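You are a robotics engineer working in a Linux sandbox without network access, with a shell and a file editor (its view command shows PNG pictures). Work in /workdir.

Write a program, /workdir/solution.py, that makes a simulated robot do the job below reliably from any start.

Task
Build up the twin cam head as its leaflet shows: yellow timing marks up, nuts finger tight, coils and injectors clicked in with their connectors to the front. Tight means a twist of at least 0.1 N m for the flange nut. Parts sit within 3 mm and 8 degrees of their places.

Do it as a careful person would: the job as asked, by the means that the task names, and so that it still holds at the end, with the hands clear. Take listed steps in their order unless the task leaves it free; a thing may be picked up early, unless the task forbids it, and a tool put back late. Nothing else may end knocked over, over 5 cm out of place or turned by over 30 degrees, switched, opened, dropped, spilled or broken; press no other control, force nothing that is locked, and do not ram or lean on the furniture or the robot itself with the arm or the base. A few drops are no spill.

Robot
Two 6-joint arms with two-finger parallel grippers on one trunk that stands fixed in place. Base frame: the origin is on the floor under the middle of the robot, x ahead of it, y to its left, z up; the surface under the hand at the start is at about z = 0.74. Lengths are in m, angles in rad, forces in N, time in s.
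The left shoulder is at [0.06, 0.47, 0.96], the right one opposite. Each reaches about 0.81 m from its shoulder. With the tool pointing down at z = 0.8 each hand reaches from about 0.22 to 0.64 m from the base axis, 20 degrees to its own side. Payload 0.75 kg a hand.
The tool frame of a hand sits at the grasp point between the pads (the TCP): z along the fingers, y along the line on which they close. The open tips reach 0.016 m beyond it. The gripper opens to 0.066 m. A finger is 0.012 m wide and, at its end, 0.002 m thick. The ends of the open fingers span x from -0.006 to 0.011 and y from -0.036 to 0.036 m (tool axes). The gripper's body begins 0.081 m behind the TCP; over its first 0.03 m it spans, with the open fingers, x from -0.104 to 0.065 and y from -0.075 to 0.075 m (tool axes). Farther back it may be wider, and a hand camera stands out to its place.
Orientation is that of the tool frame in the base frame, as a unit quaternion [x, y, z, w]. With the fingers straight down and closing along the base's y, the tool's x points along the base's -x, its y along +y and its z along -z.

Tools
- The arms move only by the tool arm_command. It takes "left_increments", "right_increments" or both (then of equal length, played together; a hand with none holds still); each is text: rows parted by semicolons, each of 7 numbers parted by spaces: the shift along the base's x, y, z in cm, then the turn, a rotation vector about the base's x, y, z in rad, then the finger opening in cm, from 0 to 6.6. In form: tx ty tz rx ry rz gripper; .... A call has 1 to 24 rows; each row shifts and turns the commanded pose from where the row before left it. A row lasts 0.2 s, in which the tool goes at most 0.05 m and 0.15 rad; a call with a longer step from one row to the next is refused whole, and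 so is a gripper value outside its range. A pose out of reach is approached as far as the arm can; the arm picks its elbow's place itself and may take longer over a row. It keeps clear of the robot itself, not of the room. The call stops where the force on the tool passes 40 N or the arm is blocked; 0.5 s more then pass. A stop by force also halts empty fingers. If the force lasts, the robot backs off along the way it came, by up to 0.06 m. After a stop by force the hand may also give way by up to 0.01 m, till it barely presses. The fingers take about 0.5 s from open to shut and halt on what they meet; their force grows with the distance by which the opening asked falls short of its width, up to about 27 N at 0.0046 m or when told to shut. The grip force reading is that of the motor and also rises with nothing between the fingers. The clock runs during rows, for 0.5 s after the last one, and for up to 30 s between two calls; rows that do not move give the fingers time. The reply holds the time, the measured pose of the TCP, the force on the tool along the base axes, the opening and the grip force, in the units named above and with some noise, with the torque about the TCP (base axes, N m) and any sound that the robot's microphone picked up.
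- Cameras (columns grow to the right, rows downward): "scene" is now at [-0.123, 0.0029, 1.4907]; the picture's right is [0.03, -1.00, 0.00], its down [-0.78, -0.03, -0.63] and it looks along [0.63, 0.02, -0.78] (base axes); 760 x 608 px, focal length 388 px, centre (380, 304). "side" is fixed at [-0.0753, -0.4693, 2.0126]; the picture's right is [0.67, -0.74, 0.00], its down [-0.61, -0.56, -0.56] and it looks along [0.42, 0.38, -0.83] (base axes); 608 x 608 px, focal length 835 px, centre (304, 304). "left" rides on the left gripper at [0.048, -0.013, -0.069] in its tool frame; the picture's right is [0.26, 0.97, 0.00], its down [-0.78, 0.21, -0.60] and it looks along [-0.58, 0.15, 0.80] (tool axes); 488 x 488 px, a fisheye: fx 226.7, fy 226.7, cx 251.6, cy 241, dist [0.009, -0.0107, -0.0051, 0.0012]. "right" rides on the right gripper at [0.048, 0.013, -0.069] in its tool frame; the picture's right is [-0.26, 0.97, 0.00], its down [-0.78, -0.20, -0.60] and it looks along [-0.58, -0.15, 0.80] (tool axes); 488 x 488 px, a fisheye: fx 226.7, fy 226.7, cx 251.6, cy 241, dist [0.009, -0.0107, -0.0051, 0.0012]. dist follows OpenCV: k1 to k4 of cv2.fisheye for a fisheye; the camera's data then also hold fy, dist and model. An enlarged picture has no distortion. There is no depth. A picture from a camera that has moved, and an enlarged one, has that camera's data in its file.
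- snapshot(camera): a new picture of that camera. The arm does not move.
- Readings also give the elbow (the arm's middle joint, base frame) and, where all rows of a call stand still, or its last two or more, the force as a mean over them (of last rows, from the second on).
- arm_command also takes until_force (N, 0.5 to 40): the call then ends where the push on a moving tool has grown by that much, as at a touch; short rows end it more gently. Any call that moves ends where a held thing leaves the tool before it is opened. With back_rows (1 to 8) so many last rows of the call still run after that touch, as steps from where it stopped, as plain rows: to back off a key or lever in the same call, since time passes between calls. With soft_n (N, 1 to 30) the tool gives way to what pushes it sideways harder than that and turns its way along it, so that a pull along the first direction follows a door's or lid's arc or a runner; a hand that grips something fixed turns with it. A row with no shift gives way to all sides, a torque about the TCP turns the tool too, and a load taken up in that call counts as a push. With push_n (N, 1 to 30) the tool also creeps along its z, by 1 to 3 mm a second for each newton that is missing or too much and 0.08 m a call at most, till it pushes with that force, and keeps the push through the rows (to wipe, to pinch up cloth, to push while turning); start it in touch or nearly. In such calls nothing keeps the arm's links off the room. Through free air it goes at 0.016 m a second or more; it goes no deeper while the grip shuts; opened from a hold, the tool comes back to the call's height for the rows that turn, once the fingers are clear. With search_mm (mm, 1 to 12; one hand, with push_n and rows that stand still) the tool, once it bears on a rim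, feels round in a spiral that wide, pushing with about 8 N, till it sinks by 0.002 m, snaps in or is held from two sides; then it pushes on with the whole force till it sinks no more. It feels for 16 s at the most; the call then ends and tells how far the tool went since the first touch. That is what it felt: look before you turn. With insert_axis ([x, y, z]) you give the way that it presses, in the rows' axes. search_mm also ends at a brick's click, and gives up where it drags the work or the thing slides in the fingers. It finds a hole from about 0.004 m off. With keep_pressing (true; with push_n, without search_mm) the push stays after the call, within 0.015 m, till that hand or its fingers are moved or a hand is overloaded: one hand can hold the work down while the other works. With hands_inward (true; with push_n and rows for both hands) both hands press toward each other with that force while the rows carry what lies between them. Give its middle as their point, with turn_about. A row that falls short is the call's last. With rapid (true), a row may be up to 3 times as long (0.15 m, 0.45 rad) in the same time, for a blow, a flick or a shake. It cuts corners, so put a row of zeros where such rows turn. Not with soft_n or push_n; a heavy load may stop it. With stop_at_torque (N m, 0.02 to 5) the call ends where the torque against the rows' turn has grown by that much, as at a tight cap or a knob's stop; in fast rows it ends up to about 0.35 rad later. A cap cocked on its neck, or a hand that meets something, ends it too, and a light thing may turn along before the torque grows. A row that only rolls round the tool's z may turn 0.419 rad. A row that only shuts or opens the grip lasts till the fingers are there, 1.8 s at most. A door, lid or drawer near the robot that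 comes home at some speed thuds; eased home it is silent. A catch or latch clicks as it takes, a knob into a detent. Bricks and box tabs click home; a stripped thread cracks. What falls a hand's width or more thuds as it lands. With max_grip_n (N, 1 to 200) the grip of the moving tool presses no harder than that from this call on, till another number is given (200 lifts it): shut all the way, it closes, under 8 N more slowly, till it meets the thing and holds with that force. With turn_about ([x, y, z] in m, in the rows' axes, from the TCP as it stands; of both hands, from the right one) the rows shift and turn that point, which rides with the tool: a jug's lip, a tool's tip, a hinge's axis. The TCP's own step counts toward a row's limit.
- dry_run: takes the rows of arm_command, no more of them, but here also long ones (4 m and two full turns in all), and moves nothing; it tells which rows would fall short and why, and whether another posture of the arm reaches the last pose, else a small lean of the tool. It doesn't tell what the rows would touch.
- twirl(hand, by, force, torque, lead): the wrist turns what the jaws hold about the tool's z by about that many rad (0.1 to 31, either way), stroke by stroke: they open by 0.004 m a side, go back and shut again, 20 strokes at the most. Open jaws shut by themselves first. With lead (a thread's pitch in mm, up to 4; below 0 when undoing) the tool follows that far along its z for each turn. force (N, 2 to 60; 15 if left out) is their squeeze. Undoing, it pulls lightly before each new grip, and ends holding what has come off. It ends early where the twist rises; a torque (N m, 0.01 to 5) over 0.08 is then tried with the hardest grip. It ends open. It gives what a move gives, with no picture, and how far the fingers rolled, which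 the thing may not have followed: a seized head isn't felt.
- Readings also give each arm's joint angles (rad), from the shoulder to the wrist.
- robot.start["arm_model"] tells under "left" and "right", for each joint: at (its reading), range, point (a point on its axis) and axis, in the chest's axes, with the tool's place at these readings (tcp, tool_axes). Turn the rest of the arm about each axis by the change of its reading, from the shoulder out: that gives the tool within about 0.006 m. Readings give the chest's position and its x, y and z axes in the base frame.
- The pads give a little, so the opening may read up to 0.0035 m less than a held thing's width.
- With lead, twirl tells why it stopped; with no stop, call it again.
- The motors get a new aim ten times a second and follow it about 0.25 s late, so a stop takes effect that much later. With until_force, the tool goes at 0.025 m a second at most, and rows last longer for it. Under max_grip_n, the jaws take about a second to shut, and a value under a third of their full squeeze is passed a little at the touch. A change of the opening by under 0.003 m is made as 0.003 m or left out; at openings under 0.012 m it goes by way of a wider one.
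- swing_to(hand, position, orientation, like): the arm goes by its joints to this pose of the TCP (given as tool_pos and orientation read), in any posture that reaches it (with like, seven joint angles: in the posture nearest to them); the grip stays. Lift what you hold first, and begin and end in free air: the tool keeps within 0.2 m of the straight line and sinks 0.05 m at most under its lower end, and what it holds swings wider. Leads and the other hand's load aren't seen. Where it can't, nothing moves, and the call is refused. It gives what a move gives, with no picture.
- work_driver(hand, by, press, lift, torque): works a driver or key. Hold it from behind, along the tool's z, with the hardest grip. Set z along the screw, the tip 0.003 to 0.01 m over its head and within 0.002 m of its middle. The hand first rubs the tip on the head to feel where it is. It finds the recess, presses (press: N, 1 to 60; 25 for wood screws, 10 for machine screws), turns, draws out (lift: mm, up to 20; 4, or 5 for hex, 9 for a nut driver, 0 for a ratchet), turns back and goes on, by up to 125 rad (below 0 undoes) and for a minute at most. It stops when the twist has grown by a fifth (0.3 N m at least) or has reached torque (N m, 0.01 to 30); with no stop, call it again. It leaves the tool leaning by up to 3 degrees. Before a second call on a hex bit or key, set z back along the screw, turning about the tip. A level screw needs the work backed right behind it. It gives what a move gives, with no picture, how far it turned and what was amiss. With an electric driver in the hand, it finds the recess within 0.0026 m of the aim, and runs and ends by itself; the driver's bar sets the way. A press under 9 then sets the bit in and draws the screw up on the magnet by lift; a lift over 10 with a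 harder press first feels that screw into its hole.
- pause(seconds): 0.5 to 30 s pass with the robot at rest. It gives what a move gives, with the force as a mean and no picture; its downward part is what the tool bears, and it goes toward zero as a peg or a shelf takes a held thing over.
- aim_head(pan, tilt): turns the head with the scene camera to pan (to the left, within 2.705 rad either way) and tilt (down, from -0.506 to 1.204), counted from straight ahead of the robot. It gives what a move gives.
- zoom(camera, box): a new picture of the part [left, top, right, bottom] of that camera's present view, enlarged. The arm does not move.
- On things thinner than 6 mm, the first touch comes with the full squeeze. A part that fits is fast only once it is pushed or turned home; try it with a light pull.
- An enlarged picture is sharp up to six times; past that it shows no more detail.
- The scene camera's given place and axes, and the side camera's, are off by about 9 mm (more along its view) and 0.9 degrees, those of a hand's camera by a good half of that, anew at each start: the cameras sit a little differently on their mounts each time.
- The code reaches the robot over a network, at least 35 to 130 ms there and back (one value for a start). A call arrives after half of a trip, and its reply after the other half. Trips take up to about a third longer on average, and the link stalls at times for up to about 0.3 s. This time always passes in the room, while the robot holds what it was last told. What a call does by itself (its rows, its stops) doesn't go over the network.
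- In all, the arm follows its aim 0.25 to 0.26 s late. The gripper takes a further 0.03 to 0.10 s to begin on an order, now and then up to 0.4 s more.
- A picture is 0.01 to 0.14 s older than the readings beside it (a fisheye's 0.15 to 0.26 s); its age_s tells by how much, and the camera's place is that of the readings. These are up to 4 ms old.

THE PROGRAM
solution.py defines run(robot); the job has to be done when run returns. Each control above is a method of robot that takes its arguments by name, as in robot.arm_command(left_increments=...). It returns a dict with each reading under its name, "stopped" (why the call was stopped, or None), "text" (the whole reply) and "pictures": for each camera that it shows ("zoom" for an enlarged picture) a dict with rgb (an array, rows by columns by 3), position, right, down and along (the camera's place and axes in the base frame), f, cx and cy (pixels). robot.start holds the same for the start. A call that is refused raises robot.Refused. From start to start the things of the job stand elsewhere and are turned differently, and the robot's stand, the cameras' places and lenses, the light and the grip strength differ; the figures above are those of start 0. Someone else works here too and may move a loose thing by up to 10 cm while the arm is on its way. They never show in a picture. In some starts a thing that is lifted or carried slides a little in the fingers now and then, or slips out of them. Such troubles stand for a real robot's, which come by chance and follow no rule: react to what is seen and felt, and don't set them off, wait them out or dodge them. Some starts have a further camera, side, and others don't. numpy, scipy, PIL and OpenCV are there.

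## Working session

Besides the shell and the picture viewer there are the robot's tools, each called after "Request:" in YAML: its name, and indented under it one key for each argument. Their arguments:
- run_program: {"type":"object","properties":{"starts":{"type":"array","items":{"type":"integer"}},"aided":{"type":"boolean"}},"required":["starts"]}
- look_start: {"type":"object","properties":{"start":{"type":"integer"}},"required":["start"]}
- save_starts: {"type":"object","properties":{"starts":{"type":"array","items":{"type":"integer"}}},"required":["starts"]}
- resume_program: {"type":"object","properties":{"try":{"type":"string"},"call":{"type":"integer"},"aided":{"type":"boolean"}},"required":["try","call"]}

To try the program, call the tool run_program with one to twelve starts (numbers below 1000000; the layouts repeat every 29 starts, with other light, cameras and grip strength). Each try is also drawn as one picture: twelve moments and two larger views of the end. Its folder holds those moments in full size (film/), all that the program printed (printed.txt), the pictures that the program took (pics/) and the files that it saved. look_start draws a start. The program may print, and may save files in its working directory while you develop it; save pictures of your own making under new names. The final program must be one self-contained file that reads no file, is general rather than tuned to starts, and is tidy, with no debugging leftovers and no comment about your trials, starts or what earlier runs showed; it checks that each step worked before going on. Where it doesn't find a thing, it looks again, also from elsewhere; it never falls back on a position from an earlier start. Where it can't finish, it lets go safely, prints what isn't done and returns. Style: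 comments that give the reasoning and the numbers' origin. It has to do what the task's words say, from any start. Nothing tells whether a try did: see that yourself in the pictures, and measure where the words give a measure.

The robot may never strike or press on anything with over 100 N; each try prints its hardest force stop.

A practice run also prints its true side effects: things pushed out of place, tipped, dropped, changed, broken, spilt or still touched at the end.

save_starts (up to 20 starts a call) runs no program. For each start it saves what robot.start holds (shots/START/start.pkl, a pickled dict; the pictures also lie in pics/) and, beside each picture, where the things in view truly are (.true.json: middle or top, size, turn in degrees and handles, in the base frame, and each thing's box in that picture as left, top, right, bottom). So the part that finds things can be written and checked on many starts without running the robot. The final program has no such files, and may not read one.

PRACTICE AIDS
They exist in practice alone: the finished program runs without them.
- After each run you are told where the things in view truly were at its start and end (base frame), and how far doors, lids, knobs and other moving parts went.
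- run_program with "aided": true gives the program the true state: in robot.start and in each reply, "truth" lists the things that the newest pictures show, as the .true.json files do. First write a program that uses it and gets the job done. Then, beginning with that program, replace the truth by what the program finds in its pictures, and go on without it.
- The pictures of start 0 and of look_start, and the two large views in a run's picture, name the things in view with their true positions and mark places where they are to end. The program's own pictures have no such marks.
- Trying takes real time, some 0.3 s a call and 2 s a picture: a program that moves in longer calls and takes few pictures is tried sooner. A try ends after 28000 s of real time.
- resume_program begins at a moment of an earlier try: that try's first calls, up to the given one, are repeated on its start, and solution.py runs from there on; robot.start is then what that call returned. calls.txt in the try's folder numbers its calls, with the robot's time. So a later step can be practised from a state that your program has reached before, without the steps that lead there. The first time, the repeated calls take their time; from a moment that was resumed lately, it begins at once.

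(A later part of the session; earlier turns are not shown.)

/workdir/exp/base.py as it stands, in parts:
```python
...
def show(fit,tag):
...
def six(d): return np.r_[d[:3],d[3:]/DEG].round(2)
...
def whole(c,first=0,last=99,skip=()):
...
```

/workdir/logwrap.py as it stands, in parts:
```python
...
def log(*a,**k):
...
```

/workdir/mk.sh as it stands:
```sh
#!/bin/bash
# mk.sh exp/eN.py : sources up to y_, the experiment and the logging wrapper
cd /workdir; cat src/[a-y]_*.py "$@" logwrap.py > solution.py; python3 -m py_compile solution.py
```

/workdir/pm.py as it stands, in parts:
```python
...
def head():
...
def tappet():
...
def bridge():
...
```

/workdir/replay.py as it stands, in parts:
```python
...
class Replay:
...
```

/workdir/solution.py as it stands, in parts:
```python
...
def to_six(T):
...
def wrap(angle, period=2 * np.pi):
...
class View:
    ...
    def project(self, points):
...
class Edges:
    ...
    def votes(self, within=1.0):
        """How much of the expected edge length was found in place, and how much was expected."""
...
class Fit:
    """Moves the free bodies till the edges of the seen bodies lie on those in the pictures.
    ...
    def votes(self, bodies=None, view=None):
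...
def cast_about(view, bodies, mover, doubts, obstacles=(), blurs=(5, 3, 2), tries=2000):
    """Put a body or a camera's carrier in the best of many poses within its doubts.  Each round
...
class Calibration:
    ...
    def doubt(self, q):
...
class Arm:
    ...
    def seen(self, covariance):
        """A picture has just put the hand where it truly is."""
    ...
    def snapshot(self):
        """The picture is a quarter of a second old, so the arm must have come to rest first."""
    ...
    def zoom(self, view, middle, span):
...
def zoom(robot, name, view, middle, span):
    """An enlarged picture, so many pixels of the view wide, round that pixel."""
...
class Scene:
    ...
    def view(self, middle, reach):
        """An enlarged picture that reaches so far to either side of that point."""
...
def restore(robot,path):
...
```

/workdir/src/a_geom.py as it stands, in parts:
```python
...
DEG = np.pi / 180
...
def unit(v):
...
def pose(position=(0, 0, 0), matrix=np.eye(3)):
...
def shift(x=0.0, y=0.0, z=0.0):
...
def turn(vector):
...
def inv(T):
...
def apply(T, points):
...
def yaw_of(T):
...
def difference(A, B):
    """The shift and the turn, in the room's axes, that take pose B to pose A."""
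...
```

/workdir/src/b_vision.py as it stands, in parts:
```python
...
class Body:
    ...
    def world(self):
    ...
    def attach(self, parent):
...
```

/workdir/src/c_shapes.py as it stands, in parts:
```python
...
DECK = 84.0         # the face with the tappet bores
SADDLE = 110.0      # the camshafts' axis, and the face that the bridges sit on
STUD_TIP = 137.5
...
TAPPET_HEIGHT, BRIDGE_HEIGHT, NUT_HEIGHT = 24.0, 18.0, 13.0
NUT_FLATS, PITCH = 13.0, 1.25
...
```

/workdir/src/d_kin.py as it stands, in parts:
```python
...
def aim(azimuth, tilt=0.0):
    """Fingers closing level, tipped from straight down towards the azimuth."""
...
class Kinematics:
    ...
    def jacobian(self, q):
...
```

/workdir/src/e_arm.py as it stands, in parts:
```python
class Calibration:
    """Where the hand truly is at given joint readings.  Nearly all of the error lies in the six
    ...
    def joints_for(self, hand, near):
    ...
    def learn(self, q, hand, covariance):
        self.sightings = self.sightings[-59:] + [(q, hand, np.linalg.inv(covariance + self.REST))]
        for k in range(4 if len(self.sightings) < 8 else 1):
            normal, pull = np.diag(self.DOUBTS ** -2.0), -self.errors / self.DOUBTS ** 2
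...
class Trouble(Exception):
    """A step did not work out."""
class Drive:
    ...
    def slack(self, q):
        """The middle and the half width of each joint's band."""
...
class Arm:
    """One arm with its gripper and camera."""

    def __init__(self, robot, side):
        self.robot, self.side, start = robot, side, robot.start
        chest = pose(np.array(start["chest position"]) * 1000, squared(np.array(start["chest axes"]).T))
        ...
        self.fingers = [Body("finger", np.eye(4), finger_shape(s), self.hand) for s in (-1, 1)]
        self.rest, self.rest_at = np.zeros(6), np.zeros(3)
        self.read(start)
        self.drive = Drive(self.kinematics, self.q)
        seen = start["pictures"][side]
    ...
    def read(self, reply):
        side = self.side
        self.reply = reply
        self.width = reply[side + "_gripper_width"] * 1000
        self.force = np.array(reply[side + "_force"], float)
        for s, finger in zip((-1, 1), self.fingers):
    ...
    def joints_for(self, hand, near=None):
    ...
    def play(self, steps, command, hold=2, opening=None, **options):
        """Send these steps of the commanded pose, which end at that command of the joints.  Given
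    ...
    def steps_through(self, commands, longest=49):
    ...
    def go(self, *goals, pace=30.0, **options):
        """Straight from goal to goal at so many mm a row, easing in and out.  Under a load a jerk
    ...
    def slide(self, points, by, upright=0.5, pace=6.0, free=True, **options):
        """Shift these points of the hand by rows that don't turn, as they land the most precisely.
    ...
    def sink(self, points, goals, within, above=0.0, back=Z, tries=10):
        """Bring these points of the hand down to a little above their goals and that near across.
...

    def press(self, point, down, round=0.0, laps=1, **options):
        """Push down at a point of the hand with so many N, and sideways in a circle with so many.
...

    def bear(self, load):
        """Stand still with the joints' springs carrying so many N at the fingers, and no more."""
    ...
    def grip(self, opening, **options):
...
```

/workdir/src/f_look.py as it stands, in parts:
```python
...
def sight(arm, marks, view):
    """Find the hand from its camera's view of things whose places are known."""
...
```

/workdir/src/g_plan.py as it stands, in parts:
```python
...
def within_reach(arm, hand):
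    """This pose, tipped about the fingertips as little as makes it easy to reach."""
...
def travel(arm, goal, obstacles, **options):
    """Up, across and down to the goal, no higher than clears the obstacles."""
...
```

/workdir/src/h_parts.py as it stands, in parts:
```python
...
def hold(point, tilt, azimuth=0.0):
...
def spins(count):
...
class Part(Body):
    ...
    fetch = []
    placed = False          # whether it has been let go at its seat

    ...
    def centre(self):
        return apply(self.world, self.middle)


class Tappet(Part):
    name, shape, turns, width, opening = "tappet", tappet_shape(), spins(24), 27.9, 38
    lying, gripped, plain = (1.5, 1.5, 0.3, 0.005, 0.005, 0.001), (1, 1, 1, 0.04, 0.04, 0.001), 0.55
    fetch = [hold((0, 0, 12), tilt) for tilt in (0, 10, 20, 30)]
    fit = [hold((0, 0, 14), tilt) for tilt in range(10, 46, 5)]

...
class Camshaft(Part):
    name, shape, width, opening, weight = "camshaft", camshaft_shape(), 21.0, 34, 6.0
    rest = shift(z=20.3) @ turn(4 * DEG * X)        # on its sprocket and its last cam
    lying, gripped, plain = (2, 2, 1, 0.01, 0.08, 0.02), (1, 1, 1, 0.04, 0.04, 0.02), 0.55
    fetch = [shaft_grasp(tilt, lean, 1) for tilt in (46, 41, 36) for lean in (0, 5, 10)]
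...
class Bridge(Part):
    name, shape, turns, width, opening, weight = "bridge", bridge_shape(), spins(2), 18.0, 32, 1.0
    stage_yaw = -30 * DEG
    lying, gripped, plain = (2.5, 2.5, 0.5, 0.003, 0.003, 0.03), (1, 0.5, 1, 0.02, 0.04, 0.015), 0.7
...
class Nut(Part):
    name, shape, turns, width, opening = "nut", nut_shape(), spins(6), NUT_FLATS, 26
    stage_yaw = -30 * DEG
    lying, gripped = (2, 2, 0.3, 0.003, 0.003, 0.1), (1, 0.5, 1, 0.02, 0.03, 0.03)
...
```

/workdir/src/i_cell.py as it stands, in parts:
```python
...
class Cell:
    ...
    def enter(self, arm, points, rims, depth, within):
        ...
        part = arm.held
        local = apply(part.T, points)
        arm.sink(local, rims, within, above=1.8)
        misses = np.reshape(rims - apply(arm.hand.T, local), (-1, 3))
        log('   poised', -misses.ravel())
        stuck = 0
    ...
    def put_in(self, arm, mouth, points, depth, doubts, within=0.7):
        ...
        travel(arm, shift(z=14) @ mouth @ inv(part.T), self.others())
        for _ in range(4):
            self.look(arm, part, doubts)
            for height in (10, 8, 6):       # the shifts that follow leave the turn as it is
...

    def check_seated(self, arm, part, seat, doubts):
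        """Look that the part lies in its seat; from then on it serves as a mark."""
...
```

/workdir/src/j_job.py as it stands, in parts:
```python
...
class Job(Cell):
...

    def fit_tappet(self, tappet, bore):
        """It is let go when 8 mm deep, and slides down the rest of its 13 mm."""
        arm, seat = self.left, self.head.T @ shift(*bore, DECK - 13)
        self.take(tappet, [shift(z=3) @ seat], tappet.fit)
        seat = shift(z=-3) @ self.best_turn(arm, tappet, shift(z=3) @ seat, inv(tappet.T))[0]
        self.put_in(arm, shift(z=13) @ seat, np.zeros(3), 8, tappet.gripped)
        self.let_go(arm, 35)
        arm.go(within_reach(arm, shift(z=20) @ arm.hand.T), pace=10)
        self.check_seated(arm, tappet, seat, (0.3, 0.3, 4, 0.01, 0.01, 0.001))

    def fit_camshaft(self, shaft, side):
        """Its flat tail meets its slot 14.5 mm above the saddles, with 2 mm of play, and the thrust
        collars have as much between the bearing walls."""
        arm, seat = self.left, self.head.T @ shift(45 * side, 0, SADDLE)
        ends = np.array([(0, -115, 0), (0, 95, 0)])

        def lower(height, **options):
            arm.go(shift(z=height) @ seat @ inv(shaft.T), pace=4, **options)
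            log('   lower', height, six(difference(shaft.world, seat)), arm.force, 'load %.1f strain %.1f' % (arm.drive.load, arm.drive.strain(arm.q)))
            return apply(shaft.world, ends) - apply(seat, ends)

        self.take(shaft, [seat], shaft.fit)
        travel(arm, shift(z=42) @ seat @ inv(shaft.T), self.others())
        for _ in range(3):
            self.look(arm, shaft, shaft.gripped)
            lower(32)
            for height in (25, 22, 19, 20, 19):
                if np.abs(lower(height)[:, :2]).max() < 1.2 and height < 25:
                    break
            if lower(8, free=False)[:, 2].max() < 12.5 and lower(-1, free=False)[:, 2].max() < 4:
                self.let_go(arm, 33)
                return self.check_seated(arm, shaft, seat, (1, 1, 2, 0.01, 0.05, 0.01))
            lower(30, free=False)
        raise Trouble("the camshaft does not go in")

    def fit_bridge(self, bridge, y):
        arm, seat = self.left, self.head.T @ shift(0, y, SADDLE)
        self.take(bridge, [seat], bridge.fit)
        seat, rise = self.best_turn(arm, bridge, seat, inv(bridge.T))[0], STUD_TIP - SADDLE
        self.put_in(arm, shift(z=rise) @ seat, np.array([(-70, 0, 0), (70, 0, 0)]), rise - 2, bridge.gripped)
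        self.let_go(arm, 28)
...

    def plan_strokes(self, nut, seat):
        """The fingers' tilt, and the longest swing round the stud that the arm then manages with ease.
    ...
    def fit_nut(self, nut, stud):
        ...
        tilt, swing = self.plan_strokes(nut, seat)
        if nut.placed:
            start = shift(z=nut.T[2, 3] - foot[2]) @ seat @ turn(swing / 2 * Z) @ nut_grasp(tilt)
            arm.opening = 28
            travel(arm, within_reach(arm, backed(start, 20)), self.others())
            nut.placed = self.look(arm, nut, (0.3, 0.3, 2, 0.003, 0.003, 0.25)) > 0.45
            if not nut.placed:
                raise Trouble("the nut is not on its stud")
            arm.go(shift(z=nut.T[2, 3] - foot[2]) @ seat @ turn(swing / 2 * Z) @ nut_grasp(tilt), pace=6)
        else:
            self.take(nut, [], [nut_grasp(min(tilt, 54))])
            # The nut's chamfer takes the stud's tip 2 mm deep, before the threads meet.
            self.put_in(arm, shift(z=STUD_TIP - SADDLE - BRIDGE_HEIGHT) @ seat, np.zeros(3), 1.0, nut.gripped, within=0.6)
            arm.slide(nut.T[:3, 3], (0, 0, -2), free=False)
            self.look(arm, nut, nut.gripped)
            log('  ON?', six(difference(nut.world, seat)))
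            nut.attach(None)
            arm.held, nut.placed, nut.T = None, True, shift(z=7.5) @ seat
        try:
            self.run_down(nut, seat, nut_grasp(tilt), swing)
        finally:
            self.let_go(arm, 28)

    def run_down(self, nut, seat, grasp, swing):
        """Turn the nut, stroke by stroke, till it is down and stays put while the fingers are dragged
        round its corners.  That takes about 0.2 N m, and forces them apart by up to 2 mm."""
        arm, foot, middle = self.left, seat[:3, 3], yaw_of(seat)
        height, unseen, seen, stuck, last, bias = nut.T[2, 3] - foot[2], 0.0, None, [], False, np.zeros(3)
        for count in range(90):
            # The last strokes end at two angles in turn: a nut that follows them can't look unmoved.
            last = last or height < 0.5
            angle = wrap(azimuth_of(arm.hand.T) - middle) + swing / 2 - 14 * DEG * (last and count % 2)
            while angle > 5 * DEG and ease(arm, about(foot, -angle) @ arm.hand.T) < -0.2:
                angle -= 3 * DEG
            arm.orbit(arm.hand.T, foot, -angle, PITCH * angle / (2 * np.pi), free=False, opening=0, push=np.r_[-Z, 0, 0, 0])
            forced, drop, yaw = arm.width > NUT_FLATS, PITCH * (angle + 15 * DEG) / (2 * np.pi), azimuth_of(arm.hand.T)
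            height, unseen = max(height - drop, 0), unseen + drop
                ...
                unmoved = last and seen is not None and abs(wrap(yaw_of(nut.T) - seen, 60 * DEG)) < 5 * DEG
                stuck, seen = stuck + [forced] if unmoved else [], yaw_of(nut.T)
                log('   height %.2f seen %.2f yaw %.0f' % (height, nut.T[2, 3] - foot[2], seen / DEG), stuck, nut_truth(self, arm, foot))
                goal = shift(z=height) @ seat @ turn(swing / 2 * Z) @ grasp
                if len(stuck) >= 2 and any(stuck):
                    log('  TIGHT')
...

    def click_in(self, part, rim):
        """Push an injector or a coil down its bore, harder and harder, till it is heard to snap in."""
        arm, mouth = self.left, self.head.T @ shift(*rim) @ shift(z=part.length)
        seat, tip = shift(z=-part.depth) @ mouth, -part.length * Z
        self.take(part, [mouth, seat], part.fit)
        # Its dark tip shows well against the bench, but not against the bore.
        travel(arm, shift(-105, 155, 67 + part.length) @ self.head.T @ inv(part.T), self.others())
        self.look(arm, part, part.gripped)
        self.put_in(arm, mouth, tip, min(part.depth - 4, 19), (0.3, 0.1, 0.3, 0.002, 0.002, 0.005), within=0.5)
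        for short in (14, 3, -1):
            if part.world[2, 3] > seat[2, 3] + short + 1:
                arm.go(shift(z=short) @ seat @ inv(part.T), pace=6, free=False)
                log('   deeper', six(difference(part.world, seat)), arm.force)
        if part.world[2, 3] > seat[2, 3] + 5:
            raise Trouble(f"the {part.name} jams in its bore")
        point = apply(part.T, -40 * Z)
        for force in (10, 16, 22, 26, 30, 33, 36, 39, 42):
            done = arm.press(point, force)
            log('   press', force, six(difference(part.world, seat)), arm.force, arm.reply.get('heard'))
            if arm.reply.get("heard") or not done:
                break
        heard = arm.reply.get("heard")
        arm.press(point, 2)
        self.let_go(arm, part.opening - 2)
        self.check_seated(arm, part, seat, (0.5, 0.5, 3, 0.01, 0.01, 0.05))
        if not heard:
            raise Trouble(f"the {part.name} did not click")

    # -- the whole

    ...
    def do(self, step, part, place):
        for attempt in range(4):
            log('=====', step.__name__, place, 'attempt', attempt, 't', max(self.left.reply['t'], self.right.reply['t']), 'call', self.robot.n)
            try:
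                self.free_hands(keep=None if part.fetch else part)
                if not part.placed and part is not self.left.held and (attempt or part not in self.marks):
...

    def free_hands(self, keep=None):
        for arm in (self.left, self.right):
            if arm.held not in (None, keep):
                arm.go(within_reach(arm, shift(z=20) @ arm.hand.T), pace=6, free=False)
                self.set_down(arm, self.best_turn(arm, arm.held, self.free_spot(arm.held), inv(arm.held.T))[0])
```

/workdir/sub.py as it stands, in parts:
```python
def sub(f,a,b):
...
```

```bash
cd /workdir && python3 - <<'E'
from sub import *
f='src/e_arm.py'
between(f,'    def press(self, point','    def bear(','''    def press(self, point, down, round=0.0, over=None):
        """Push down at a point of the hand with so many N, and sideways in a circle with so many.  Given
        a pose, the hand is drawn back over it.  A plain shift would skid outwards, as the wrist gives way
        more than the shoulder; and of what the shoulder and elbow are asked, four fifths arrive."""
        q = self.q if over is None else self.joints_for(shift(z=self.hand.T[2, 3] - over[2, 3]) @ over)
        q = self.q if q is None else q
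        drive, (T, J) = self.drive, self.kinematics.jacobian(q)
        (sag, band), lever = drive.slack(q), apply(self.hand.T, point) - self.hand.T[:3, 3] + T[:3, :3] @ Calibration.TIPS[:3, 3]
        angles = np.arange(9) * np.pi / 4 if round else []
        commands = [drive.command]
        for force in [(0, 0, -down / 2), *[(round * np.cos(a), round * np.sin(a), -down) for a in angles], (0, 0, -down)]:
            spring = J.T @ np.r_[force, np.cross(lever, force)] / drive.STIFFNESS / (1, 0.8, 0.8, 1, 1, 1)
            commands.append(q + sag + spring + np.clip(5 * spring, -band, band))
        return self.play(self.steps_through(commands), commands[-1])

    def snap_in(self, point, forces):
        """Push down harder and harder till a snap is heard, then ease off."""
        start = self.hand.T
        for force in forces:
            if "snap" not in self.heard:
                self.press(point, force, over=start)
                log('   press', force, six(difference(self.hand.T, start)), self.force, self.heard)
        self.press(point, 1, over=start)

''')
sub(f,'''        self.reply = reply
''','''        self.reply = reply
        self.heard += str(reply.get("heard") or "")
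''')
sub(f,'''        self.rest, self.rest_at = np.zeros(6), np.zeros(3)
''','''        self.rest, self.rest_at = np.zeros(6), np.zeros(3)
        self.heard = ""         # the sounds since this was last cleared
''')
sub(f,'''    """One arm with its gripper and camera."""
''','''    """One arm with its gripper and camera."""

    heard = ""  # DEV
''')
E
python3 - <<'E'
import pickle,glob
print({str(d.get('heard')) for s in (6,8,9,14,2) for d in pickle.load(open(f'/workdir/runs/046_start{s}/log.pkl','rb'))})
E
ls cases | wc -l
```

```text
{'None', 'snap'}
77
```

```bash
cd /workdir && python3 - <<'E'
from sub import *
f='src/i_cell.py'
between(f,'    def check_seated(',None,'''    def push_down(self, arm, part, forces):
        """Press on the part's top with the shut fingertips."""
        bearing = arm.kinematics.bearing(part.top) / DEG
        goal = max((hold(part.top, tilt, bearing + turned) for turned in (0, -20, 20) for tilt in (32, 40, 24)),
                   key=lambda T: min(self.merit(arm, shift(z=4) @ T, 0, self.others()), 0.8))
        arm.opening = 0
        travel(arm, shift(z=10) @ goal, self.others())
        arm.sink(np.zeros(3), goal[:3, 3], 1.0, above=2)
        for _ in range(3):
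            before = arm.hand.T[2, 3]
            arm.slide(np.zeros(3), (0, 0, -2.5), free=False)
            if before - arm.hand.T[2, 3] < 1:
                break
        arm.snap_in(4 * X, forces)
        arm.go(within_reach(arm, backed(arm.hand.T, 30)), pace=8, free=False)
        arm.grip(36)

    def inspect(self, arm, part, T, doubts):
        """Whether the part shows near that pose: from where the hand is, or else from other sides."""
        for turned in (None, 0, 30, -30):
            part.T = T
            if turned is not None:
                azimuth = arm.kinematics.bearing(part.centre) + turned * DEG
                sights = [pose(part.top, aim(azimuth, tilt * DEG)) @ shift(z=-back) for back in (30, 50) for tilt in (35, 45, 25, 55)]
                arm.opening = 36
                travel(arm, max(sights, key=lambda T: min(self.merit(arm, T, 44, self.others(), 0), 0.6)), self.others())
            if np.linalg.norm(arm.hand.T[:3, 3] - part.top) < 80 and self.look(arm, part, doubts) > 0.4:
                return True
        return False

    def check_seated(self, arm, part, seat, doubts):
        """Look that the part lies in its seat; from then on it serves as a mark.  One that has caught
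        on the way down is given a push, and failing that it has to be picked up again."""
        for pushed in (False, True):
            if not self.inspect(arm, part, seat, doubts):
                break
            miss = difference(part.T, seat)
            log('  SEATED?', part.name, six(miss))
            if np.linalg.norm(miss[:2]) < 2 and miss[2] < 2.2 and np.linalg.norm(miss[3:]) < 6 * DEG:
                part.T = seat
                return self.mark(part, True)
            if pushed or np.linalg.norm(miss[:2]) > 2.5:
                break
            self.push_down(arm, part, (4, 7))
        part.placed = False
        raise Trouble(f"the {part.name} is not in its seat")
''')
sub(f,'''        local = apply(part.T, points)
        arm.sink(''','''        local = apply(part.T, points)
        # A touch at the rim skids outwards, which leads in only from the near side.
        rims = rims - 0.25 * unit((arm.hand.T[:3, 3] - arm.kinematics.shoulder) * (1, 1, 0))
        arm.sink(''')
sub(f,'''        for _ in range(4):
            self.look(arm, part, doubts)''','''        for _ in range(5):
            self.look(arm, part, doubts)''')
f='src/h_parts.py'
sub(f,'''        return apply(self.world, self.middle)
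''','''        return apply(self.world, self.middle)

    @property
    def top(self):
        return apply(self.world, self.height * Z)
''')
sub(f,'''    placed = False ''','''    height = 0.0            # of the middle of its top over its origin
    placed = False ''')
sub(f,'''spins(24), 27.9, 38
''','''spins(24), 27.9, 38
    height = TAPPET_HEIGHT
''')
sub(f,'hold((0, 0, 14), tilt) for tilt in range(10, 46, 5)','hold((0, 0, 15), tilt) for tilt in range(10, 46, 5)')
sub(f,'''21.0, 34, 6.0
''','''21.0, 34, 6.0
    height = 10.5
''')
sub(f,'''18.0, 32, 1.0
    stage_yaw = -30 * DEG''','''18.0, 32, 1.0
    height, stage_yaw = BRIDGE_HEIGHT, -30 * DEG''')
sub(f,'''NUT_FLATS, 26
    stage_yaw = -30 * DEG''','''NUT_FLATS, 26
    height, stage_yaw = NUT_HEIGHT, -30 * DEG''')
f='src/j_job.py'
between(f,'    def fit_tappet(','    def plan_strokes(','''    def fit_tappet(self, tappet, bore):
        """It is let go when 10 mm deep, and slides down the rest of its 13 mm."""
        arm, seat = self.left, self.head.T @ shift(*bore, DECK - 13)
        if not tappet.placed:
            self.take(tappet, [shift(z=2) @ seat], tappet.fit)
            seat = shift(z=-2) @ self.best_turn(arm, tappet, shift(z=2) @ seat, inv(tappet.T))[0]
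            self.put_in(arm, shift(z=13) @ seat, np.zeros(3), 9.5, tappet.gripped)
            tappet.placed = True
            self.let_go(arm, 35)
            arm.go(within_reach(arm, shift(z=20) @ arm.hand.T), pace=10)
        self.check_seated(arm, tappet, seat, (0.3, 0.3, 3, 0.02, 0.02, 0.001))

    def fit_camshaft(self, shaft, side):
        arm, seat = self.left, self.head.T @ shift(45 * side, 0, SADDLE)
        if not shaft.placed:
            self.take(shaft, [seat], shaft.fit)
            self.lay_in(shaft, seat)
            shaft.placed = True
            self.let_go(arm, 33)
        self.check_seated(arm, shaft, seat, (1, 1, 2, 0.01, 0.05, 0.01))

    def lay_in(self, shaft, seat):
        """Its flat tail meets its slot 14.5 mm above the saddles, with 2 mm of play, and 7 mm above them
        its thrust collars have as much between the bearing walls.  It is lined up before each."""
        arm, ends = self.left, np.array([(0, -115, 0), (0, 95, 0)])

        def lower(heights, highest, within):
            for height in heights:
                arm.go(shift(z=height) @ seat @ inv(shaft.T), pace=4, free=height > 16)
                log('   lower', height, six(difference(shaft.world, seat)), arm.force)
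                misses = apply(shaft.world, ends) - apply(seat, ends)
                if misses[:, 2].max() < highest and np.abs(misses[:, :2]).max() < within:
                    break
            return misses[:, 2].max() < highest

        travel(arm, shift(z=42) @ seat @ inv(shaft.T), self.others())
        for _ in range(5):
            self.look(arm, shaft, shaft.gripped)
            lower((32, 25, 22, 19, 20, 19), 23, 1.2)
            if lower((10, 9, 8), 12.5, 1.0) and lower((1, -1), 3, 2):
                return
            arm.go(shift(z=30) @ seat @ inv(shaft.T), pace=4, free=False)
        raise Trouble("the camshaft does not go in")

    def fit_bridge(self, bridge, y):
        arm, seat, rise = self.left, self.head.T @ shift(0, y, SADDLE), STUD_TIP - SADDLE
        if not bridge.placed:
            self.take(bridge, [seat], bridge.fit)
            seat = self.best_turn(arm, bridge, seat, inv(bridge.T))[0]
            self.put_in(arm, shift(z=rise) @ seat, np.array([(-70, 0, 0), (70, 0, 0)]), rise - 2, bridge.gripped)
            bridge.placed = True
            self.let_go(arm, 28)
        self.check_seated(arm, bridge, seat, (1, 1, 2, 0.01, 0.02, 0.01))

''')
between(f,'        if nut.placed:\n            start','    def run_down(','''        if nut.placed:
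            nut.placed = self.inspect(arm, nut, nut.T, (0.3, 0.3, 2.5, 0.003, 0.003, 0.25))
            if not nut.placed:
                raise Trouble("the nut is not on its stud")
            nut.T = pose(foot + np.clip(nut.T[2, 3] - foot[2], 0, 7.5) * Z, nut.T[:3, :3])
            start = shift(z=nut.T[2, 3] - foot[2]) @ seat @ turn(swing / 2 * Z) @ nut_grasp(tilt)
            arm.opening = 28
            travel(arm, within_reach(arm, backed(start, 20)), self.others())
            arm.go(backed(start, 8), pace=6)
            arm.sink(np.zeros(3), start[:3, 3], 1.3, back=unit(backed(start, 1)[:3, 3] - start[:3, 3]), tries=5)
        else:
            self.take(nut, [], [nut_grasp(min(tilt, 54))])
            self.start_nut(nut, seat)
        try:
            self.run_down(nut, seat, nut_grasp(tilt), swing)
        finally:
            self.let_go(arm, 28)

    def start_nut(self, nut, seat):
        """Its chamfer takes the stud's tip 2 mm deep, before the threads meet."""
        arm, tip = self.left, STUD_TIP - SADDLE - BRIDGE_HEIGHT
        self.put_in(arm, shift(z=tip) @ seat, np.zeros(3), 1.0, nut.gripped, within=0.6)
        arm.slide(nut.T[:3, 3], (0, 0, -2), free=False)
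        self.look(arm, nut, nut.gripped)
        miss = difference(nut.world, shift(z=tip - 2) @ seat)
        log('  ON?', six(miss))
        if miss[2] > 1.3 or np.linalg.norm(miss[:2]) > 2.5:
            arm.go(shift(z=14) @ arm.hand.T, pace=5, free=False)
            raise Trouble("the nut is not on its stud")
        nut.attach(None)
        arm.held, nut.placed, nut.T = None, True, shift(z=tip - 2) @ seat

''')
sub(f,"unseen, seen, stuck, last, bias = nut.T[2, 3] - foot[2], 0.0, None, [], False, np.zeros(3)","unseen, seen, stuck, last, bias = nut.T[2, 3] - foot[2], 0.0, None, 0, False, np.zeros(3)")
sub(f,'''            forced, drop, yaw = arm.width > NUT_FLATS,''','''            if not NUT_FLATS - 3.5 < arm.width < NUT_FLATS + 3:     # it measures 15 mm across its corners
                raise Trouble("the fingers missed the nut")
            forced, drop, yaw = arm.width > NUT_FLATS,''')
sub(f,"stuck, seen = stuck + [forced] if unmoved else [], yaw_of(nut.T)","stuck, seen = (stuck + 1) * unmoved, yaw_of(nut.T)")
sub(f,"if len(stuck) >= 2 and any(stuck):","if stuck == 2:")
between(f,'    def click_in(','    # -- the whole','''    def click_in(self, part, rim):
        """Push an injector or a coil down its bore till it is heard to snap in: first while holding it, and
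        since it slides through the pads at about 20 N, then on its top."""
        arm, mouth = self.left, self.head.T @ shift(*rim) @ shift(z=part.length)
        seat, doubts = shift(z=-part.depth) @ mouth, (0.5, 0.5, 3, 0.01, 0.01, 0.05)
        if not part.placed:
            self.take(part, [mouth, seat], part.fit)
            # Its dark tip shows well against the bench, but not against the bore.
            travel(arm, shift(-105, 155, 67 + part.length) @ self.head.T @ inv(part.T), self.others())
            self.look(arm, part, part.gripped)
            self.put_in(arm, mouth, -part.length * Z, min(part.depth - 4, 19), (0.3, 0.1, 0.3, 0.002, 0.002, 0.005), within=0.5)
            part.placed, arm.heard = True, ""
            for short in (14, 3, -1):
                if part.world[2, 3] > seat[2, 3] + short + 1:
                    arm.go(shift(z=short) @ seat @ inv(part.T), pace=6, free=False)
                    log('   deeper', six(difference(part.world, seat)), arm.force)
            arm.snap_in(apply(part.T, -40 * Z), (8, 13, 17, 20))
            self.let_go(arm, part.opening - 2)
        self.check_seated(arm, part, seat, doubts)
        if "snap" not in arm.heard:
            self.push_down(arm, part, (5, 10, 15, 19, 22, 25, 27, 29, 29))
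            self.check_seated(arm, part, seat, doubts)
        if "snap" not in arm.heard:
            raise Trouble(f"the {part.name} did not click")
        arm.heard = ""

''')
sub(f,"for attempt in range(4):","for attempt in range(8):")
sub(f,"self.free_hands(keep=None if part.fetch else part)","self.free_hands(keep=None if part.fetch and attempt % 3 == 0 else part)")
between(f,'    def free_hands(',None,'''    def free_hands(self, keep=None):
        """Let go of what is in its seat and put down the rest; the left hand may keep one part."""
        for arm in (self.left, self.right):
            if arm.held and arm.held.placed:
                self.let_go(arm, arm.held.opening - 2)
            elif arm.held and not (arm.held is keep and arm is self.left):
                arm.go(within_reach(arm, shift(z=20) @ arm.hand.T), pace=6, free=False)
                self.set_down(arm, self.best_turn(arm, arm.held, self.free_spot(arm.held), inv(arm.held.T))[0])
''')
E
ls cases | wc -l; ls cases | sed 's/.*_\([a-z]*\)_\(pick\|put_in\|fit_nut\|run_down\|check_seated\|set_down\|click_in\|fit_camshaft\)_.*/\1 \2/' | sort | uniq -c
```

```text
102
      1 bridge pick
      1 camshaft check_seated
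      1 camshaft fit_camshaft
      1 coil click_in
      1 coil put_in
      2 injector click_in
      1 injector put_in
      7 nut fit_nut
      9 nut pick
      3 nut put_in
     46 nut run_down
     11 tappet check_seated
     10 tappet pick
      8 tappet put_in
```

```bash
cd /workdir && cat > evlook.py <<'E'
import sys,glob,os,time,pickle
import solution as S
from solution import *
from replay import Replay
os.chdir('/tmp/rp'); S.log=lambda *a,**k:None
if not os.environ.get('SHOW'): S.show=lambda *a:None
RS={}; tot=[]
for f in sorted(sum([glob.glob('/workdir/cases/'+p) for p in sys.argv[1:]],[])):
    name=os.path.basename(f)[:-4]; run='_'.join(name.split('_')[:2])
    if run not in RS: RS={run:Replay(run)}
    R=RS[run]; c,arm,part,doubts=restore(R,f); n=R.n; before=part.world; t=time.time()
    q=c.look(arm,part,doubts); t=time.time()-t
    W=shift(595,125,740)@inv(c.head.T); key={'nut':'flange nut'}.get(part.name,part.name)
    tr=[x for x in R.L[n+2].get('truth',[]) if key in x['name']]; err=''
    if tr:
        at=apply(W,part.centre); x=min(tr,key=lambda x:np.linalg.norm(np.array(x['centre'])*1000-at)); e=at-np.array(x['centre'])*1000
        err='err %s'%e.round(1)+(' yaw %.0f'%wrap(yaw_of(W@part.world)/DEG-x['yaw']-30,60) if part.name=='nut' else '')
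    print(name[9:].ljust(34),'-> %.2f'%q,six(difference(part.world,before)).round(1),err,'%.1fs'%t)
E
./mk.sh exp/base.py exp/r1.py; python3 evlook.py '*start14*' '*nut_run_down_0.[0-4]*' '*nut_fit_nut_0.[0-4]*' | sort -u
```

```text
14_1106_nut_pick_0.59              -> 0.59 [ 0.1 -0.4 -0.   0.  -0.  -0.3] err [-0.3 -0.8  0.6] yaw -0 3.3s
14_1117_nut_put_in_0.48            -> 0.48 [-1.3  2.6  1.8 -0.1  1.7  0.2] err [ 3.6 -2.5 -2.3] yaw -3 1.4s
14_1128_nut_fit_nut_0.39           -> 0.39 [-3.3  1.9  1.7  1.7  0.7  2.1] err [ 0.8 -0.  -0.1] yaw -1 0.8s
14_1128_nut_fit_nut_0.39           -> 0.39 [-3.3  1.9  1.7  1.7  0.7  2.1] err [ 0.8 -0.  -0.1] yaw -1 1.2s
14_1139_nut_run_down_0.19          -> 0.19 [0. 0. 0. 0. 0. 0.] err [ -8.  -18.   49.6] yaw -6 2.2s
14_1139_nut_run_down_0.19          -> 0.19 [0. 0. 0. 0. 0. 0.] err [ -8.  -18.   49.6] yaw -6 2.7s
14_1146_nut_fit_nut_0.26           -> 0.26 [0. 0. 0. 0. 0. 0.] err [ -8.  -18.   49.6] yaw -6 1.3s
14_1146_nut_fit_nut_0.26           -> 0.26 [0. 0. 0. 0. 0. 0.] err [ -8.  -18.   49.6] yaw -6 1.8s
14_1165_nut_pick_0.52              -> 0.52 [ 0.   0.2 -0.  -0.   0.   0.3] err [-0.6 -0.1  0.6] yaw -0 0.6s
14_1188_nut_pick_0.56              -> 0.56 [ 0.4 -0.9 -0.1 -0.  -0.   2.1] err [ 0.5 -0.9  0.5] yaw 2 2.4s
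14_1198_nut_put_in_0.45            -> 0.45 [-0.3  0.4  1.8  0.4  1.3  2.8] err [ 5.3 -1.2 -1.3] yaw -3 1.1s
14_1304_nut_run_down_0.72          -> 0.72 [ 0.2  0.1  0.3 -0.   0.   1.8] err [0.2 0.1 0.5] yaw 0 1.0s
14_1310_nut_run_down_0.33          -> 0.33 [0. 0. 0. 0. 0. 0.] err [-0.   0.  -0.1] yaw 30 0.7s
14_1310_nut_run_down_0.33          -> 0.33 [0. 0. 0. 0. 0. 0.] err [-0.   0.  -0.1] yaw 30 1.2s
14_1317_nut_fit_nut_0.44           -> 0.44 [ 0.1  0.3  0.2 -0.   0.  -6.5] err [0.1 0.3 0.1] yaw 23 0.8s
14_1317_nut_fit_nut_0.44           -> 0.44 [ 0.1  0.3  0.2 -0.   0.  -6.5] err [0.1 0.3 0.1] yaw 23 1.1s
2_0667_nut_run_down_0.40           -> 0.40 [-0.   0.7 -0.2 -0.   0.  -3.6] err [ 0.   0.7 -0.4] yaw -23 0.7s
2_0673_nut_run_down_0.47           -> 0.47 [-0.  -0.1 -0.2 -0.  -0.   5.3] err [-0.  -0.1 -0.6] yaw -0 0.8s
2_0679_nut_run_down_0.34           -> 0.34 [0. 0. 0. 0. 0. 0.] err [-0.   0.  -0.4] yaw -20 1.2s
2_0783_nut_run_down_0.43           -> 0.43 [ 0.1  0.   0.4 -0.   0.   2.3] err [ 0.1  0.  -0.2] yaw -23 1.2s
2_0831_nut_run_down_0.30           -> 0.30 [0. 0. 0. 0. 0. 0.] err [-0.   0.  -0.3] yaw -30 1.5s
2_0838_nut_fit_nut_0.49            -> 0.49 [-0.1  0.   0.6 -0.1 -0.   2. ] err [-0.1  0.   0.3] yaw -28 1.3s
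2_0856_nut_run_down_0.43           -> 0.43 [ 0.1 -0.   0.4 -0.   0.  -7.5] err [ 0.1 -0.   0. ] yaw -18 1.1s
2_0994_nut_run_down_0.33           -> 0.33 [0. 0. 0. 0. 0. 0.] err [-0.   0.  -0.3] yaw 29 0.9s
2_1173_nut_run_down_0.38           -> 0.38 [ 0.   0.3  0.2 -0.   0.   0.5] err [0.  0.3 0. ] yaw 29 1.2s
```

```bash
cd /workdir && cp solution.py /tmp/sol_oldlook.py && python3 - <<'E'
from sub import *
f='src/i_cell.py'
between(f,'    def look(self','    def spot(','''    def look(self, arm, part, doubts):
        """Find the hand and the part anew in the hand's pictures.  Returns how well the part shows."""
        marks = [b for b in self.marks if b is not part]
        wide = arm.snapshot()
        sighted = sight(arm, marks, wide)
        span = 2 * wide.f * (part.reach + 22) / np.linalg.norm(part.centre - arm.camera.world[:3, 3])
        views = [wide] + ([arm.zoom(wide, wide.project(part.centre), span)] if span < 300 else [])
        obstacles, believed, hand = arm.fingers + self.others(), part.T, arm.hand.T
        if not sighted and part is not arm.held:        # then the part takes up the hand's error too
            doubts = np.hypot(doubts, (2, 2, 0, 0, 0, 0))
        tie, doubts = likeliest(views[-1], part, np.array(doubts), obstacles)
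        free = {part: doubts} | ({arm.hand: arm.calibration.doubt(arm.q) * 4} if sighted else {})
        fit = Fit(views, marks * bool(sighted) + [part], free, obstacles, (2, 1.5, 1, 1), {part: tie})
        show(fit, part.name)
        quality = fit.quality([part], views[-1])
        log('  look', part.name, 'marks', sighted and round(fit.quality(marks), 2), 'part %.2f %.2f' % (quality, fit.quality([part])), six(to_six(inv(believed) @ part.T)), 'hand', six(difference(arm.hand.T, hand)))
        if quality < 0.35:
            part.T = believed
        if sighted:
            arm.seen(fit.covariance[arm.hand])
        return quality

''')
f='src/f_look.py'
open(f,'a').write('''

def likeliest(view, part, doubts, obstacles):
    """Fit a part to a hand's picture.  Where it shows poorly, other guesses get their chance: a wider
    search, other turns of a hexagon, other distances of a held part.  Returns the winning guess and its doubts."""
    guesses = [(part.T, doubts), (part.T, 3 * doubts)]
    if doubts[5] > 0.2:
        guesses[1:] = [(part.T @ turn(angle * DEG * Z), doubts) for angle in (-20, 20)]
    if part.parent and doubts[0] > 0.5:
        ray = unit(apply(part.T, part.middle) - view.camera.T[:3, 3])
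        guesses += [(shift(*ray * far) @ part.T, doubts) for far in (-3, 3, -6, 6)]
    best = (-1.0,)
    for k, (T, spread) in enumerate(guesses):
        part.T = T
        cast_about(view, [part], part, spread, obstacles, blurs=(6, 4, 2), tries=1200)
        quality = Fit([view], [part], {part: spread}, obstacles, (4, 3, 2, 1.5, 1), {part: T}).quality()
        log('   guess', k, '%.2f' % quality)
        best = max(best, (quality - 0.06 * (k > 0), part.T, T, spread), key=lambda b: b[0])
        if quality > 0.7:
            break
    part.T = best[1]
    return best[2:]
''')
E
./mk.sh exp/base.py exp/r1.py; python3 evlook.py '*start14*' '*nut_run_down_0.[0-4]*' '*nut_fit_nut_0.[0-4]*' | sort -u -k1,1; ls cases | wc -l
```

```text
14_1106_nut_pick_0.59              -> 0.67 [ 0.7 -3.8 -0.1 -0.1 -0.   0.4] err [ 0.4 -4.2  0.5] yaw 0 3.2s
14_1117_nut_put_in_0.48            -> 0.70 [-5.7  5.6  4.4  1.8  3.2  3. ] err [-0.6  0.3  0.3] yaw -0 1.8s
14_1128_nut_fit_nut_0.39           -> 0.68 [-4.6  2.7  2.4  2.   1.3  2.6] err [-0.5  0.8  0.6] yaw -0 2.2s
14_1139_nut_run_down_0.19          -> 0.20 [0. 0. 0. 0. 0. 0.] err [ -8.  -18.   49.6] yaw -6 2.4s
14_1146_nut_fit_nut_0.26           -> 0.24 [0. 0. 0. 0. 0. 0.] err [ -8.  -18.   49.6] yaw -6 2.1s
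14_1165_nut_pick_0.52              -> 0.52 [ 0.   0.2 -0.  -0.   0.   0.4] err [-0.6 -0.1  0.6] yaw -0 1.4s
14_1188_nut_pick_0.56              -> 0.68 [-0.9  1.2 -0.   0.   0.1 -0. ] err [-0.7  1.3  0.6] yaw -0 3.7s
14_1198_nut_put_in_0.45            -> 0.66 [-5.   1.6  3.3  1.2  2.   4.2] err [ 0.7 -0.2  0.2] yaw -2 1.8s
14_1304_nut_run_down_0.72          -> 0.71 [ 0.2  0.1  0.3 -0.   0.   1.8] err [0.2 0.1 0.5] yaw 0 0.6s
14_1310_nut_run_down_0.33          -> 0.78 [  0.2   0.1   0.3  -0.1  -0.  -29.8] err [0.2 0.1 0.3] yaw -0 1.3s
14_1317_nut_fit_nut_0.44           -> 0.76 [  0.2   0.2   0.2  -0.1   0.  -30. ] err [0.2 0.3 0.2] yaw -0 0.9s
2_0667_nut_run_down_0.40           -> 0.52 [ -0.1  -0.2  -0.5  -0.    0.  -40.5] err [-0.1 -0.2 -0.8] yaw 0 0.9s
2_0673_nut_run_down_0.47           -> 0.75 [ 0.1 -0.1  0.5 -0.  -0.   5.6] err [ 0.1 -0.1  0.1] yaw -0 0.9s
2_0679_nut_run_down_0.34           -> 0.44 [-0.1 -0.1 -0.4  0.  -0.  19.2] err [-0.1 -0.1 -0.8] yaw -1 0.9s
2_0783_nut_run_down_0.43           -> 0.79 [  0.1   0.    0.5  -0.    0.  -34.6] err [ 0.1  0.  -0.2] yaw -0 1.3s
2_0831_nut_run_down_0.30           -> 0.74 [ 0.3 -0.1  0.4  0.   0.1 29.6] err [ 0.3 -0.1  0.1] yaw -0 1.7s
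2_0838_nut_fit_nut_0.49            -> 0.80 [  0.1   0.    0.4  -0.    0.  -30.1] err [0.1 0.  0.1] yaw 0 1.6s
2_0856_nut_run_down_0.43           -> 0.70 [ 0.2 -0.1  0.2  0.   0.  10.6] err [ 0.2 -0.1 -0.2] yaw -0 1.4s
2_0994_nut_run_down_0.33           -> 0.75 [  0.2  -0.    0.2  -0.   -0.  -29.4] err [ 0.3 -0.  -0.2] yaw -0 1.3s
2_1173_nut_run_down_0.38           -> 0.78 [  0.    0.4   0.2  -0.1   0.  -29. ] err [0.  0.4 0.1] yaw -0 1.0s
114
```

```bash
cd /workdir && cat > t5.py <<'E'
import sys,glob,os
import solution as S
from solution import *
from replay import Replay
os.chdir('/tmp/rp'); S.log=lambda *a,**k:None
for f in sorted(glob.glob('/workdir/cases/*start14*nut_pick*')):
    R=Replay('046_start14'); c,arm,part,doubts=restore(R,f)
    marks=[b for b in c.marks if b is not part]; wide=arm.snapshot(); print(f[-28:],'votes',Fit([wide], marks, {}, arm.fingers, (1,)).votes(), 'doubt',np.sqrt(np.diag(arm.calibration.doubt(arm.q)))[:3],'rest',arm.rest[:3],arm.rest_at,arm.hand.T[:3,3])
    v=arm.zoom(wide,wide.project(part.centre),100); T=part.T; ray=unit(part.centre-arm.camera.world[:3,3]); out=[]
    for far in range(-10,9,2):
        part.T=shift(*ray*far)@T; d=(3,3,0.01,.003,.003,.1); cast_about(v,[part],part,d,arm.fingers)
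        out.append((far,round(Fit([v],[part],{part:d},arm.fingers,(3,2,1.5,1)).quality(),2)))
    print(ray,*['%d:%.2f'%o for o in out])
E
python3 t5.py
```

```text
art14_1106_nut_pick_0.59.pkl votes [ 79.67 317.36] doubt [5.73 7.07 3.65] rest [ 0.02 -0.07  0.11] [681.04  34.51 876.47] [345.75   5.5  775.86]
[ 0.56  0.46 -0.69] -10:0.32 -8:0.35 -6:0.36 -4:0.42 -2:0.57 0:0.63 2:0.67 4:0.58 6:0.62 8:0.50
art14_1165_nut_pick_0.52.pkl votes [38.16 61.49] doubt [0.61 0.55 0.47] rest [ 0.43  0.31 -0.31] [339.58  -1.31 759.08] [ 531.26 -189.87  773.62]
[ 0.38 -0.09 -0.92] -10:0.31 -8:0.27 -6:0.29 -4:0.42 -2:0.54 0:0.52 2:0.52 4:0.48 6:0.36 8:0.40
art14_1188_nut_pick_0.56.pkl votes [ 40.26 130.72] doubt [0.83 1.75 0.79] rest [0.04 0.1  0.13] [540.66  36.19 900.8 ] [343.81   0.92 773.88]
[ 0.76 -0.29 -0.58] -10:0.32 -8:0.30 -6:0.39 -4:0.41 -2:0.55 0:0.69 2:0.54 4:0.53 6:0.53 8:0.41
```

```bash
cd /workdir && python3 - <<'E'
from sub import *
sub('src/e_arm.py','''        self.sightings = self.sightings[-59:] + [(q, hand, np.linalg.inv(covariance + self.REST))]
''','''        if len(self.sightings) >= 60:       # the most alike one goes, so that many postures keep their say
            del self.sightings[np.argmin([np.linalg.norm(s[0] - q) for s in self.sightings])]
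        self.sightings.append((q, hand, np.linalg.inv(covariance + self.REST)))
''')
E
cat > exp/r1.py <<'E'
def experiment(robot):
    c=restore(robot,'/workdir/runs/046_start7/ck_s17.pkl'); whole(c,18)
E
./mk.sh exp/base.py exp/r1.py
```

```text
(no output)
```

Request:
resume_program:
  try: "046_start7"
  call: 2372

```text
start 7: the program ran to its end; ended at 4065 s after 108 calls; force stops 0; side effects: none; picture: runs/048_start7/film.png
truly, at the start (base frame, m): bucket tappet middle [0.525, 0.325, 0.755], turned -90.0 degrees; bucket tappet middle [0.525, 0.377, 0.755], turned -90.0 degrees; bucket tappet middle [0.525, 0.429, 0.755], turned -90.0 degrees; bucket tappet middle [0.525, 0.481, 0.755], turned -90.0 degrees; bucket tappet middle [0.581, 0.325, 0.755], turned -90.0 degrees; bucket tappet middle [0.581, 0.377, 0.755], turned -90.0 degrees; bucket tappet middle [0.581, 0.429, 0.755], turned -90.0 degrees; bucket tappet middle [0.581, 0.481, 0.755], turned -90.0 degrees; blue banded camshaft middle [0.619, -0.18, 0.773], turned -90.0 degrees; red banded camshaft middle [0.683, -0.18, 0.773], turned -90.0 degrees; bearing bridge middle [0.436, -0.138, 0.749], turned 5.0 degrees; bearing bridge middle [0.496, -0.115, 0.749], turned -11.0 degrees; flange nut middle [0.559, -0.261, 0.746], turned -110.0 degrees; flange nut middle [0.557, -0.314, 0.746], turned -115.0 degrees; flange nut middle [0.463, -0.278, 0.746], turned -112.0 degrees; flange nut middle [0.407, -0.303, 0.746], turned -55.0 degrees
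truly, at the end (base frame, m): bucket tappet middle [0.55, 0.063, 0.823], turned -91.0 degrees; bucket tappet middle [0.55, 0.099, 0.823], turned -166.0 degrees; bucket tappet middle [0.55, 0.151, 0.823], turned -121.0 degrees; bucket tappet middle [0.55, 0.187, 0.823], turned 180.0 degrees; bucket tappet middle [0.64, 0.063, 0.823], turned -75.0 degrees; bucket tappet middle [0.64, 0.099, 0.823], turned -105.0 degrees; bucket tappet middle [0.64, 0.151, 0.823], turned -149.0 degrees; bucket tappet middle [0.64, 0.187, 0.823], turned -106.0 degrees; blue banded camshaft middle [0.55, 0.13, 0.85], turned -90.0 degrees; red banded camshaft middle [0.64, 0.13, 0.85], turned -90.0 degrees; bearing bridge middle [0.595, 0.03, 0.859], turned -90.0 degrees; bearing bridge middle [0.595, 0.22, 0.859], turned -90.0 degrees; flange nut middle [0.525, 0.22, 0.875], turned -139.0 degrees; flange nut middle [0.665, 0.22, 0.875], turned -59.0 degrees; flange nut middle [0.525, 0.03, 0.875], turned -95.0 degrees; flange nut middle [0.665, 0.03, 0.875], turned -13.0 degrees
ALL DONE []
```

```bash
cd /workdir && grep -E "press|SEATED|ENTER|TROUBLE|look" runs/048_start7/log.txt | cut -c1-170; ls cases | wc -l; ps aux | grep "python3 dumpc" | grep -v xargs | cut -c60-160
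```

```text
  [v001]  look coil marks 0.91 part 0.78 0.77 [-0.63  0.44  0.5  -0.36 -0.01  1.61] hand [ 0.18 -0.11 -0.26 -0.03 -0.05  0.  ]
  [v002]  look coil marks 0.77 part 0.67 0.67 [ 0.91 -0.06 -0.53  0.25 -0.86 -1.03] hand [ 0.   -0.    0.04  0.    0.01 -0.  ]
  [v003]  look coil marks 0.73 part 0.76 0.76 [ 0.06 -0.01  0.03 -0.    0.01 -0.01] hand [-0.07  0.    0.02 -0.   -0.04 -0.  ]
  ENTER True [  1.17  -1.17 -22.81   0.65   0.63   0.33] call 2409
   press 8 [-0.03  0.2  -0.25 -0.02  0.03 -0.01] [ 4.7 -4.1 11.4] 
   press 13 [-0.7   0.47 -0.33 -0.17  0.15  0.06] [ 8.9 -7.2 16.1] 
   press 17 [-0.76  0.62 -0.43 -0.15  0.17  0.07] [ 11.2 -10.1  22.8] 
   press 20 [-1.08  0.85 -0.66 -0.2   0.36  0.14] [ 6.9 -6.1 22.6] 
  [v004]  look coil marks 0.73 part 0.80 0.83 [-0.51 -0.55  1.74  0.4  -0.02  2.08] hand [ 0.26 -0.02 -0.12 -0.07  0.2  -0.04]
  SEATED? coil [-0.51 -0.55  1.74  0.4  -0.02  2.08]
   press 5 [-0.44  0.36 -0.17 -0.22 -0.11  0.07] [ 6.8 -5.  10. ] 
   press 10 [-1.36  1.01 -0.23 -0.06  0.29  0.12] [-2.9  1.9 15.7] 
   press 15 [-1.54  1.73 -0.14  0.2   0.46  0.09] [ 1.3 -0.3 18.8] 
   press 19 [-1.76  1.81 -0.29  0.06  0.65  0.17] [13.8 -9.  24.6] 
   press 22 [-1.8   1.94 -0.26 -0.    0.68  0.19] [ 14.3 -10.3  27.1] 
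   press 25 [-1.78  2.01 -0.23 -0.06  0.54  0.19] [12.4 -9.5 29.1] 
   press 27 [-2.15  2.06 -1.03 -0.02  0.63  0.16] [10.3 -8.5 29.2] snap
  [v005]  look coil marks 0.73 part 0.75 0.80 [-0.68  0.08  0.64  0.36  0.22  2.27] hand [ 0.35 -0.04 -0.09 -0.03  0.16 -0.03]
  SEATED? coil [-0.68  0.07  0.64  0.35  0.22  2.27]
  [v006]  look coil marks 0.94 part 0.82 0.80 [-0.89 -0.64  0.74  0.03  1.03  1.34] hand [ 0.28  0.04 -0.21 -0.05  0.05  0.05]
  [v007]  look coil marks 0.72 part 0.71 0.71 [ 0.88 -0.06 -1.02  0.06 -1.78 -0.28] hand [ 0.01 -0.03  0.02  0.01  0.01  0.  ]
  [v008]  look coil marks 0.77 part 0.67 0.67 [ 0.    0.01 -0.   -0.03 -0.   -0.03] hand [ 0.   -0.01  0.01  0.    0.    0.  ]
  ENTER True [  1.02  -0.97 -20.59   0.55   0.66  -0.36] call 2465
   press 8 [-0.02  0.12 -0.2  -0.03 -0.12  0.02] [ 1.6 -0.7 13.1] 
   press 13 [-0.59  0.7  -0.12 -0.26  0.13  0.46] [ 7.8 -4.3 17.8] 
   press 17 [-0.8   0.87 -0.29 -0.32  0.26  0.33] [ 8.8 -5.2 21.7] 
   press 20 [-0.96  1.13 -0.42 -0.53  0.45  0.51] [ 0.5  0.4 23.1] 
  [v009]  look coil marks 0.73 part 0.75 0.76 [-0.41 -0.46  0.41  0.37 -0.25  1.23] hand [ 0.09 -0.08 -0.06  0.02  0.07  0.02]
  SEATED? coil [-0.41 -0.47  0.41  0.38 -0.25  1.23]
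184
 0:00 sh -c python3 dumpcases.py 046_start7 0 19 > /tmp/dump7.txt 2>&1
 0:00 sh -c python3 dumpcases.py 046_start9 0 19 > /tmp/dump9.txt 2>&1
 0:00 grep python3 dumpc
```

```bash
cd /workdir && python3 - <<'E'
from sub import *
f='src/i_cell.py'
sub(f,"def check_seated(self, arm, part, seat, doubts):","def check_seated(self, arm, part, seat, doubts, proud=2.2):")
sub(f,"miss[2] < 2.2 and","miss[2] < proud and")
sub('src/j_job.py','''        self.check_seated(arm, part, seat, doubts)
        if "snap" not in arm.heard:
            self.push_down''','''        self.check_seated(arm, part, seat, doubts, proud=6)
        if "snap" not in arm.heard:
            self.push_down''')
E
ls cases/*start[25]*check_seated*; cat > exp/r1.py <<'E'
def experiment(robot):
    c,arm,part,doubts=restore(robot,'/workdir/cases/046_start5_0241_tappet_check_seated_0.61.pkl'); n=robot.n
    c.scene.wide=restore(robot,'/workdir/runs/046_start5/ck_cal.pkl').scene.wide; c.scene.wide.camera=c.scene.camera; robot.n=n
    part.placed=True; k=c.tappets.index(part)
    whole(c,k,k+1)
E
./mk.sh exp/base.py exp/r1.py
```

```text
cases/046_start2_0066_tappet_check_seated_0.56.pkl
cases/046_start2_0160_tappet_check_seated_0.86.pkl
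cases/046_start2_0250_tappet_check_seated_0.61.pkl
cases/046_start2_0277_tappet_check_seated_0.62.pkl
cases/046_start2_0306_tappet_check_seated_0.55.pkl
cases/046_start5_0241_tappet_check_seated_0.61.pkl
cases/046_start5_0272_tappet_check_seated_0.83.pkl
cases/046_start5_0352_camshaft_check_seated_0.81.pkl
```

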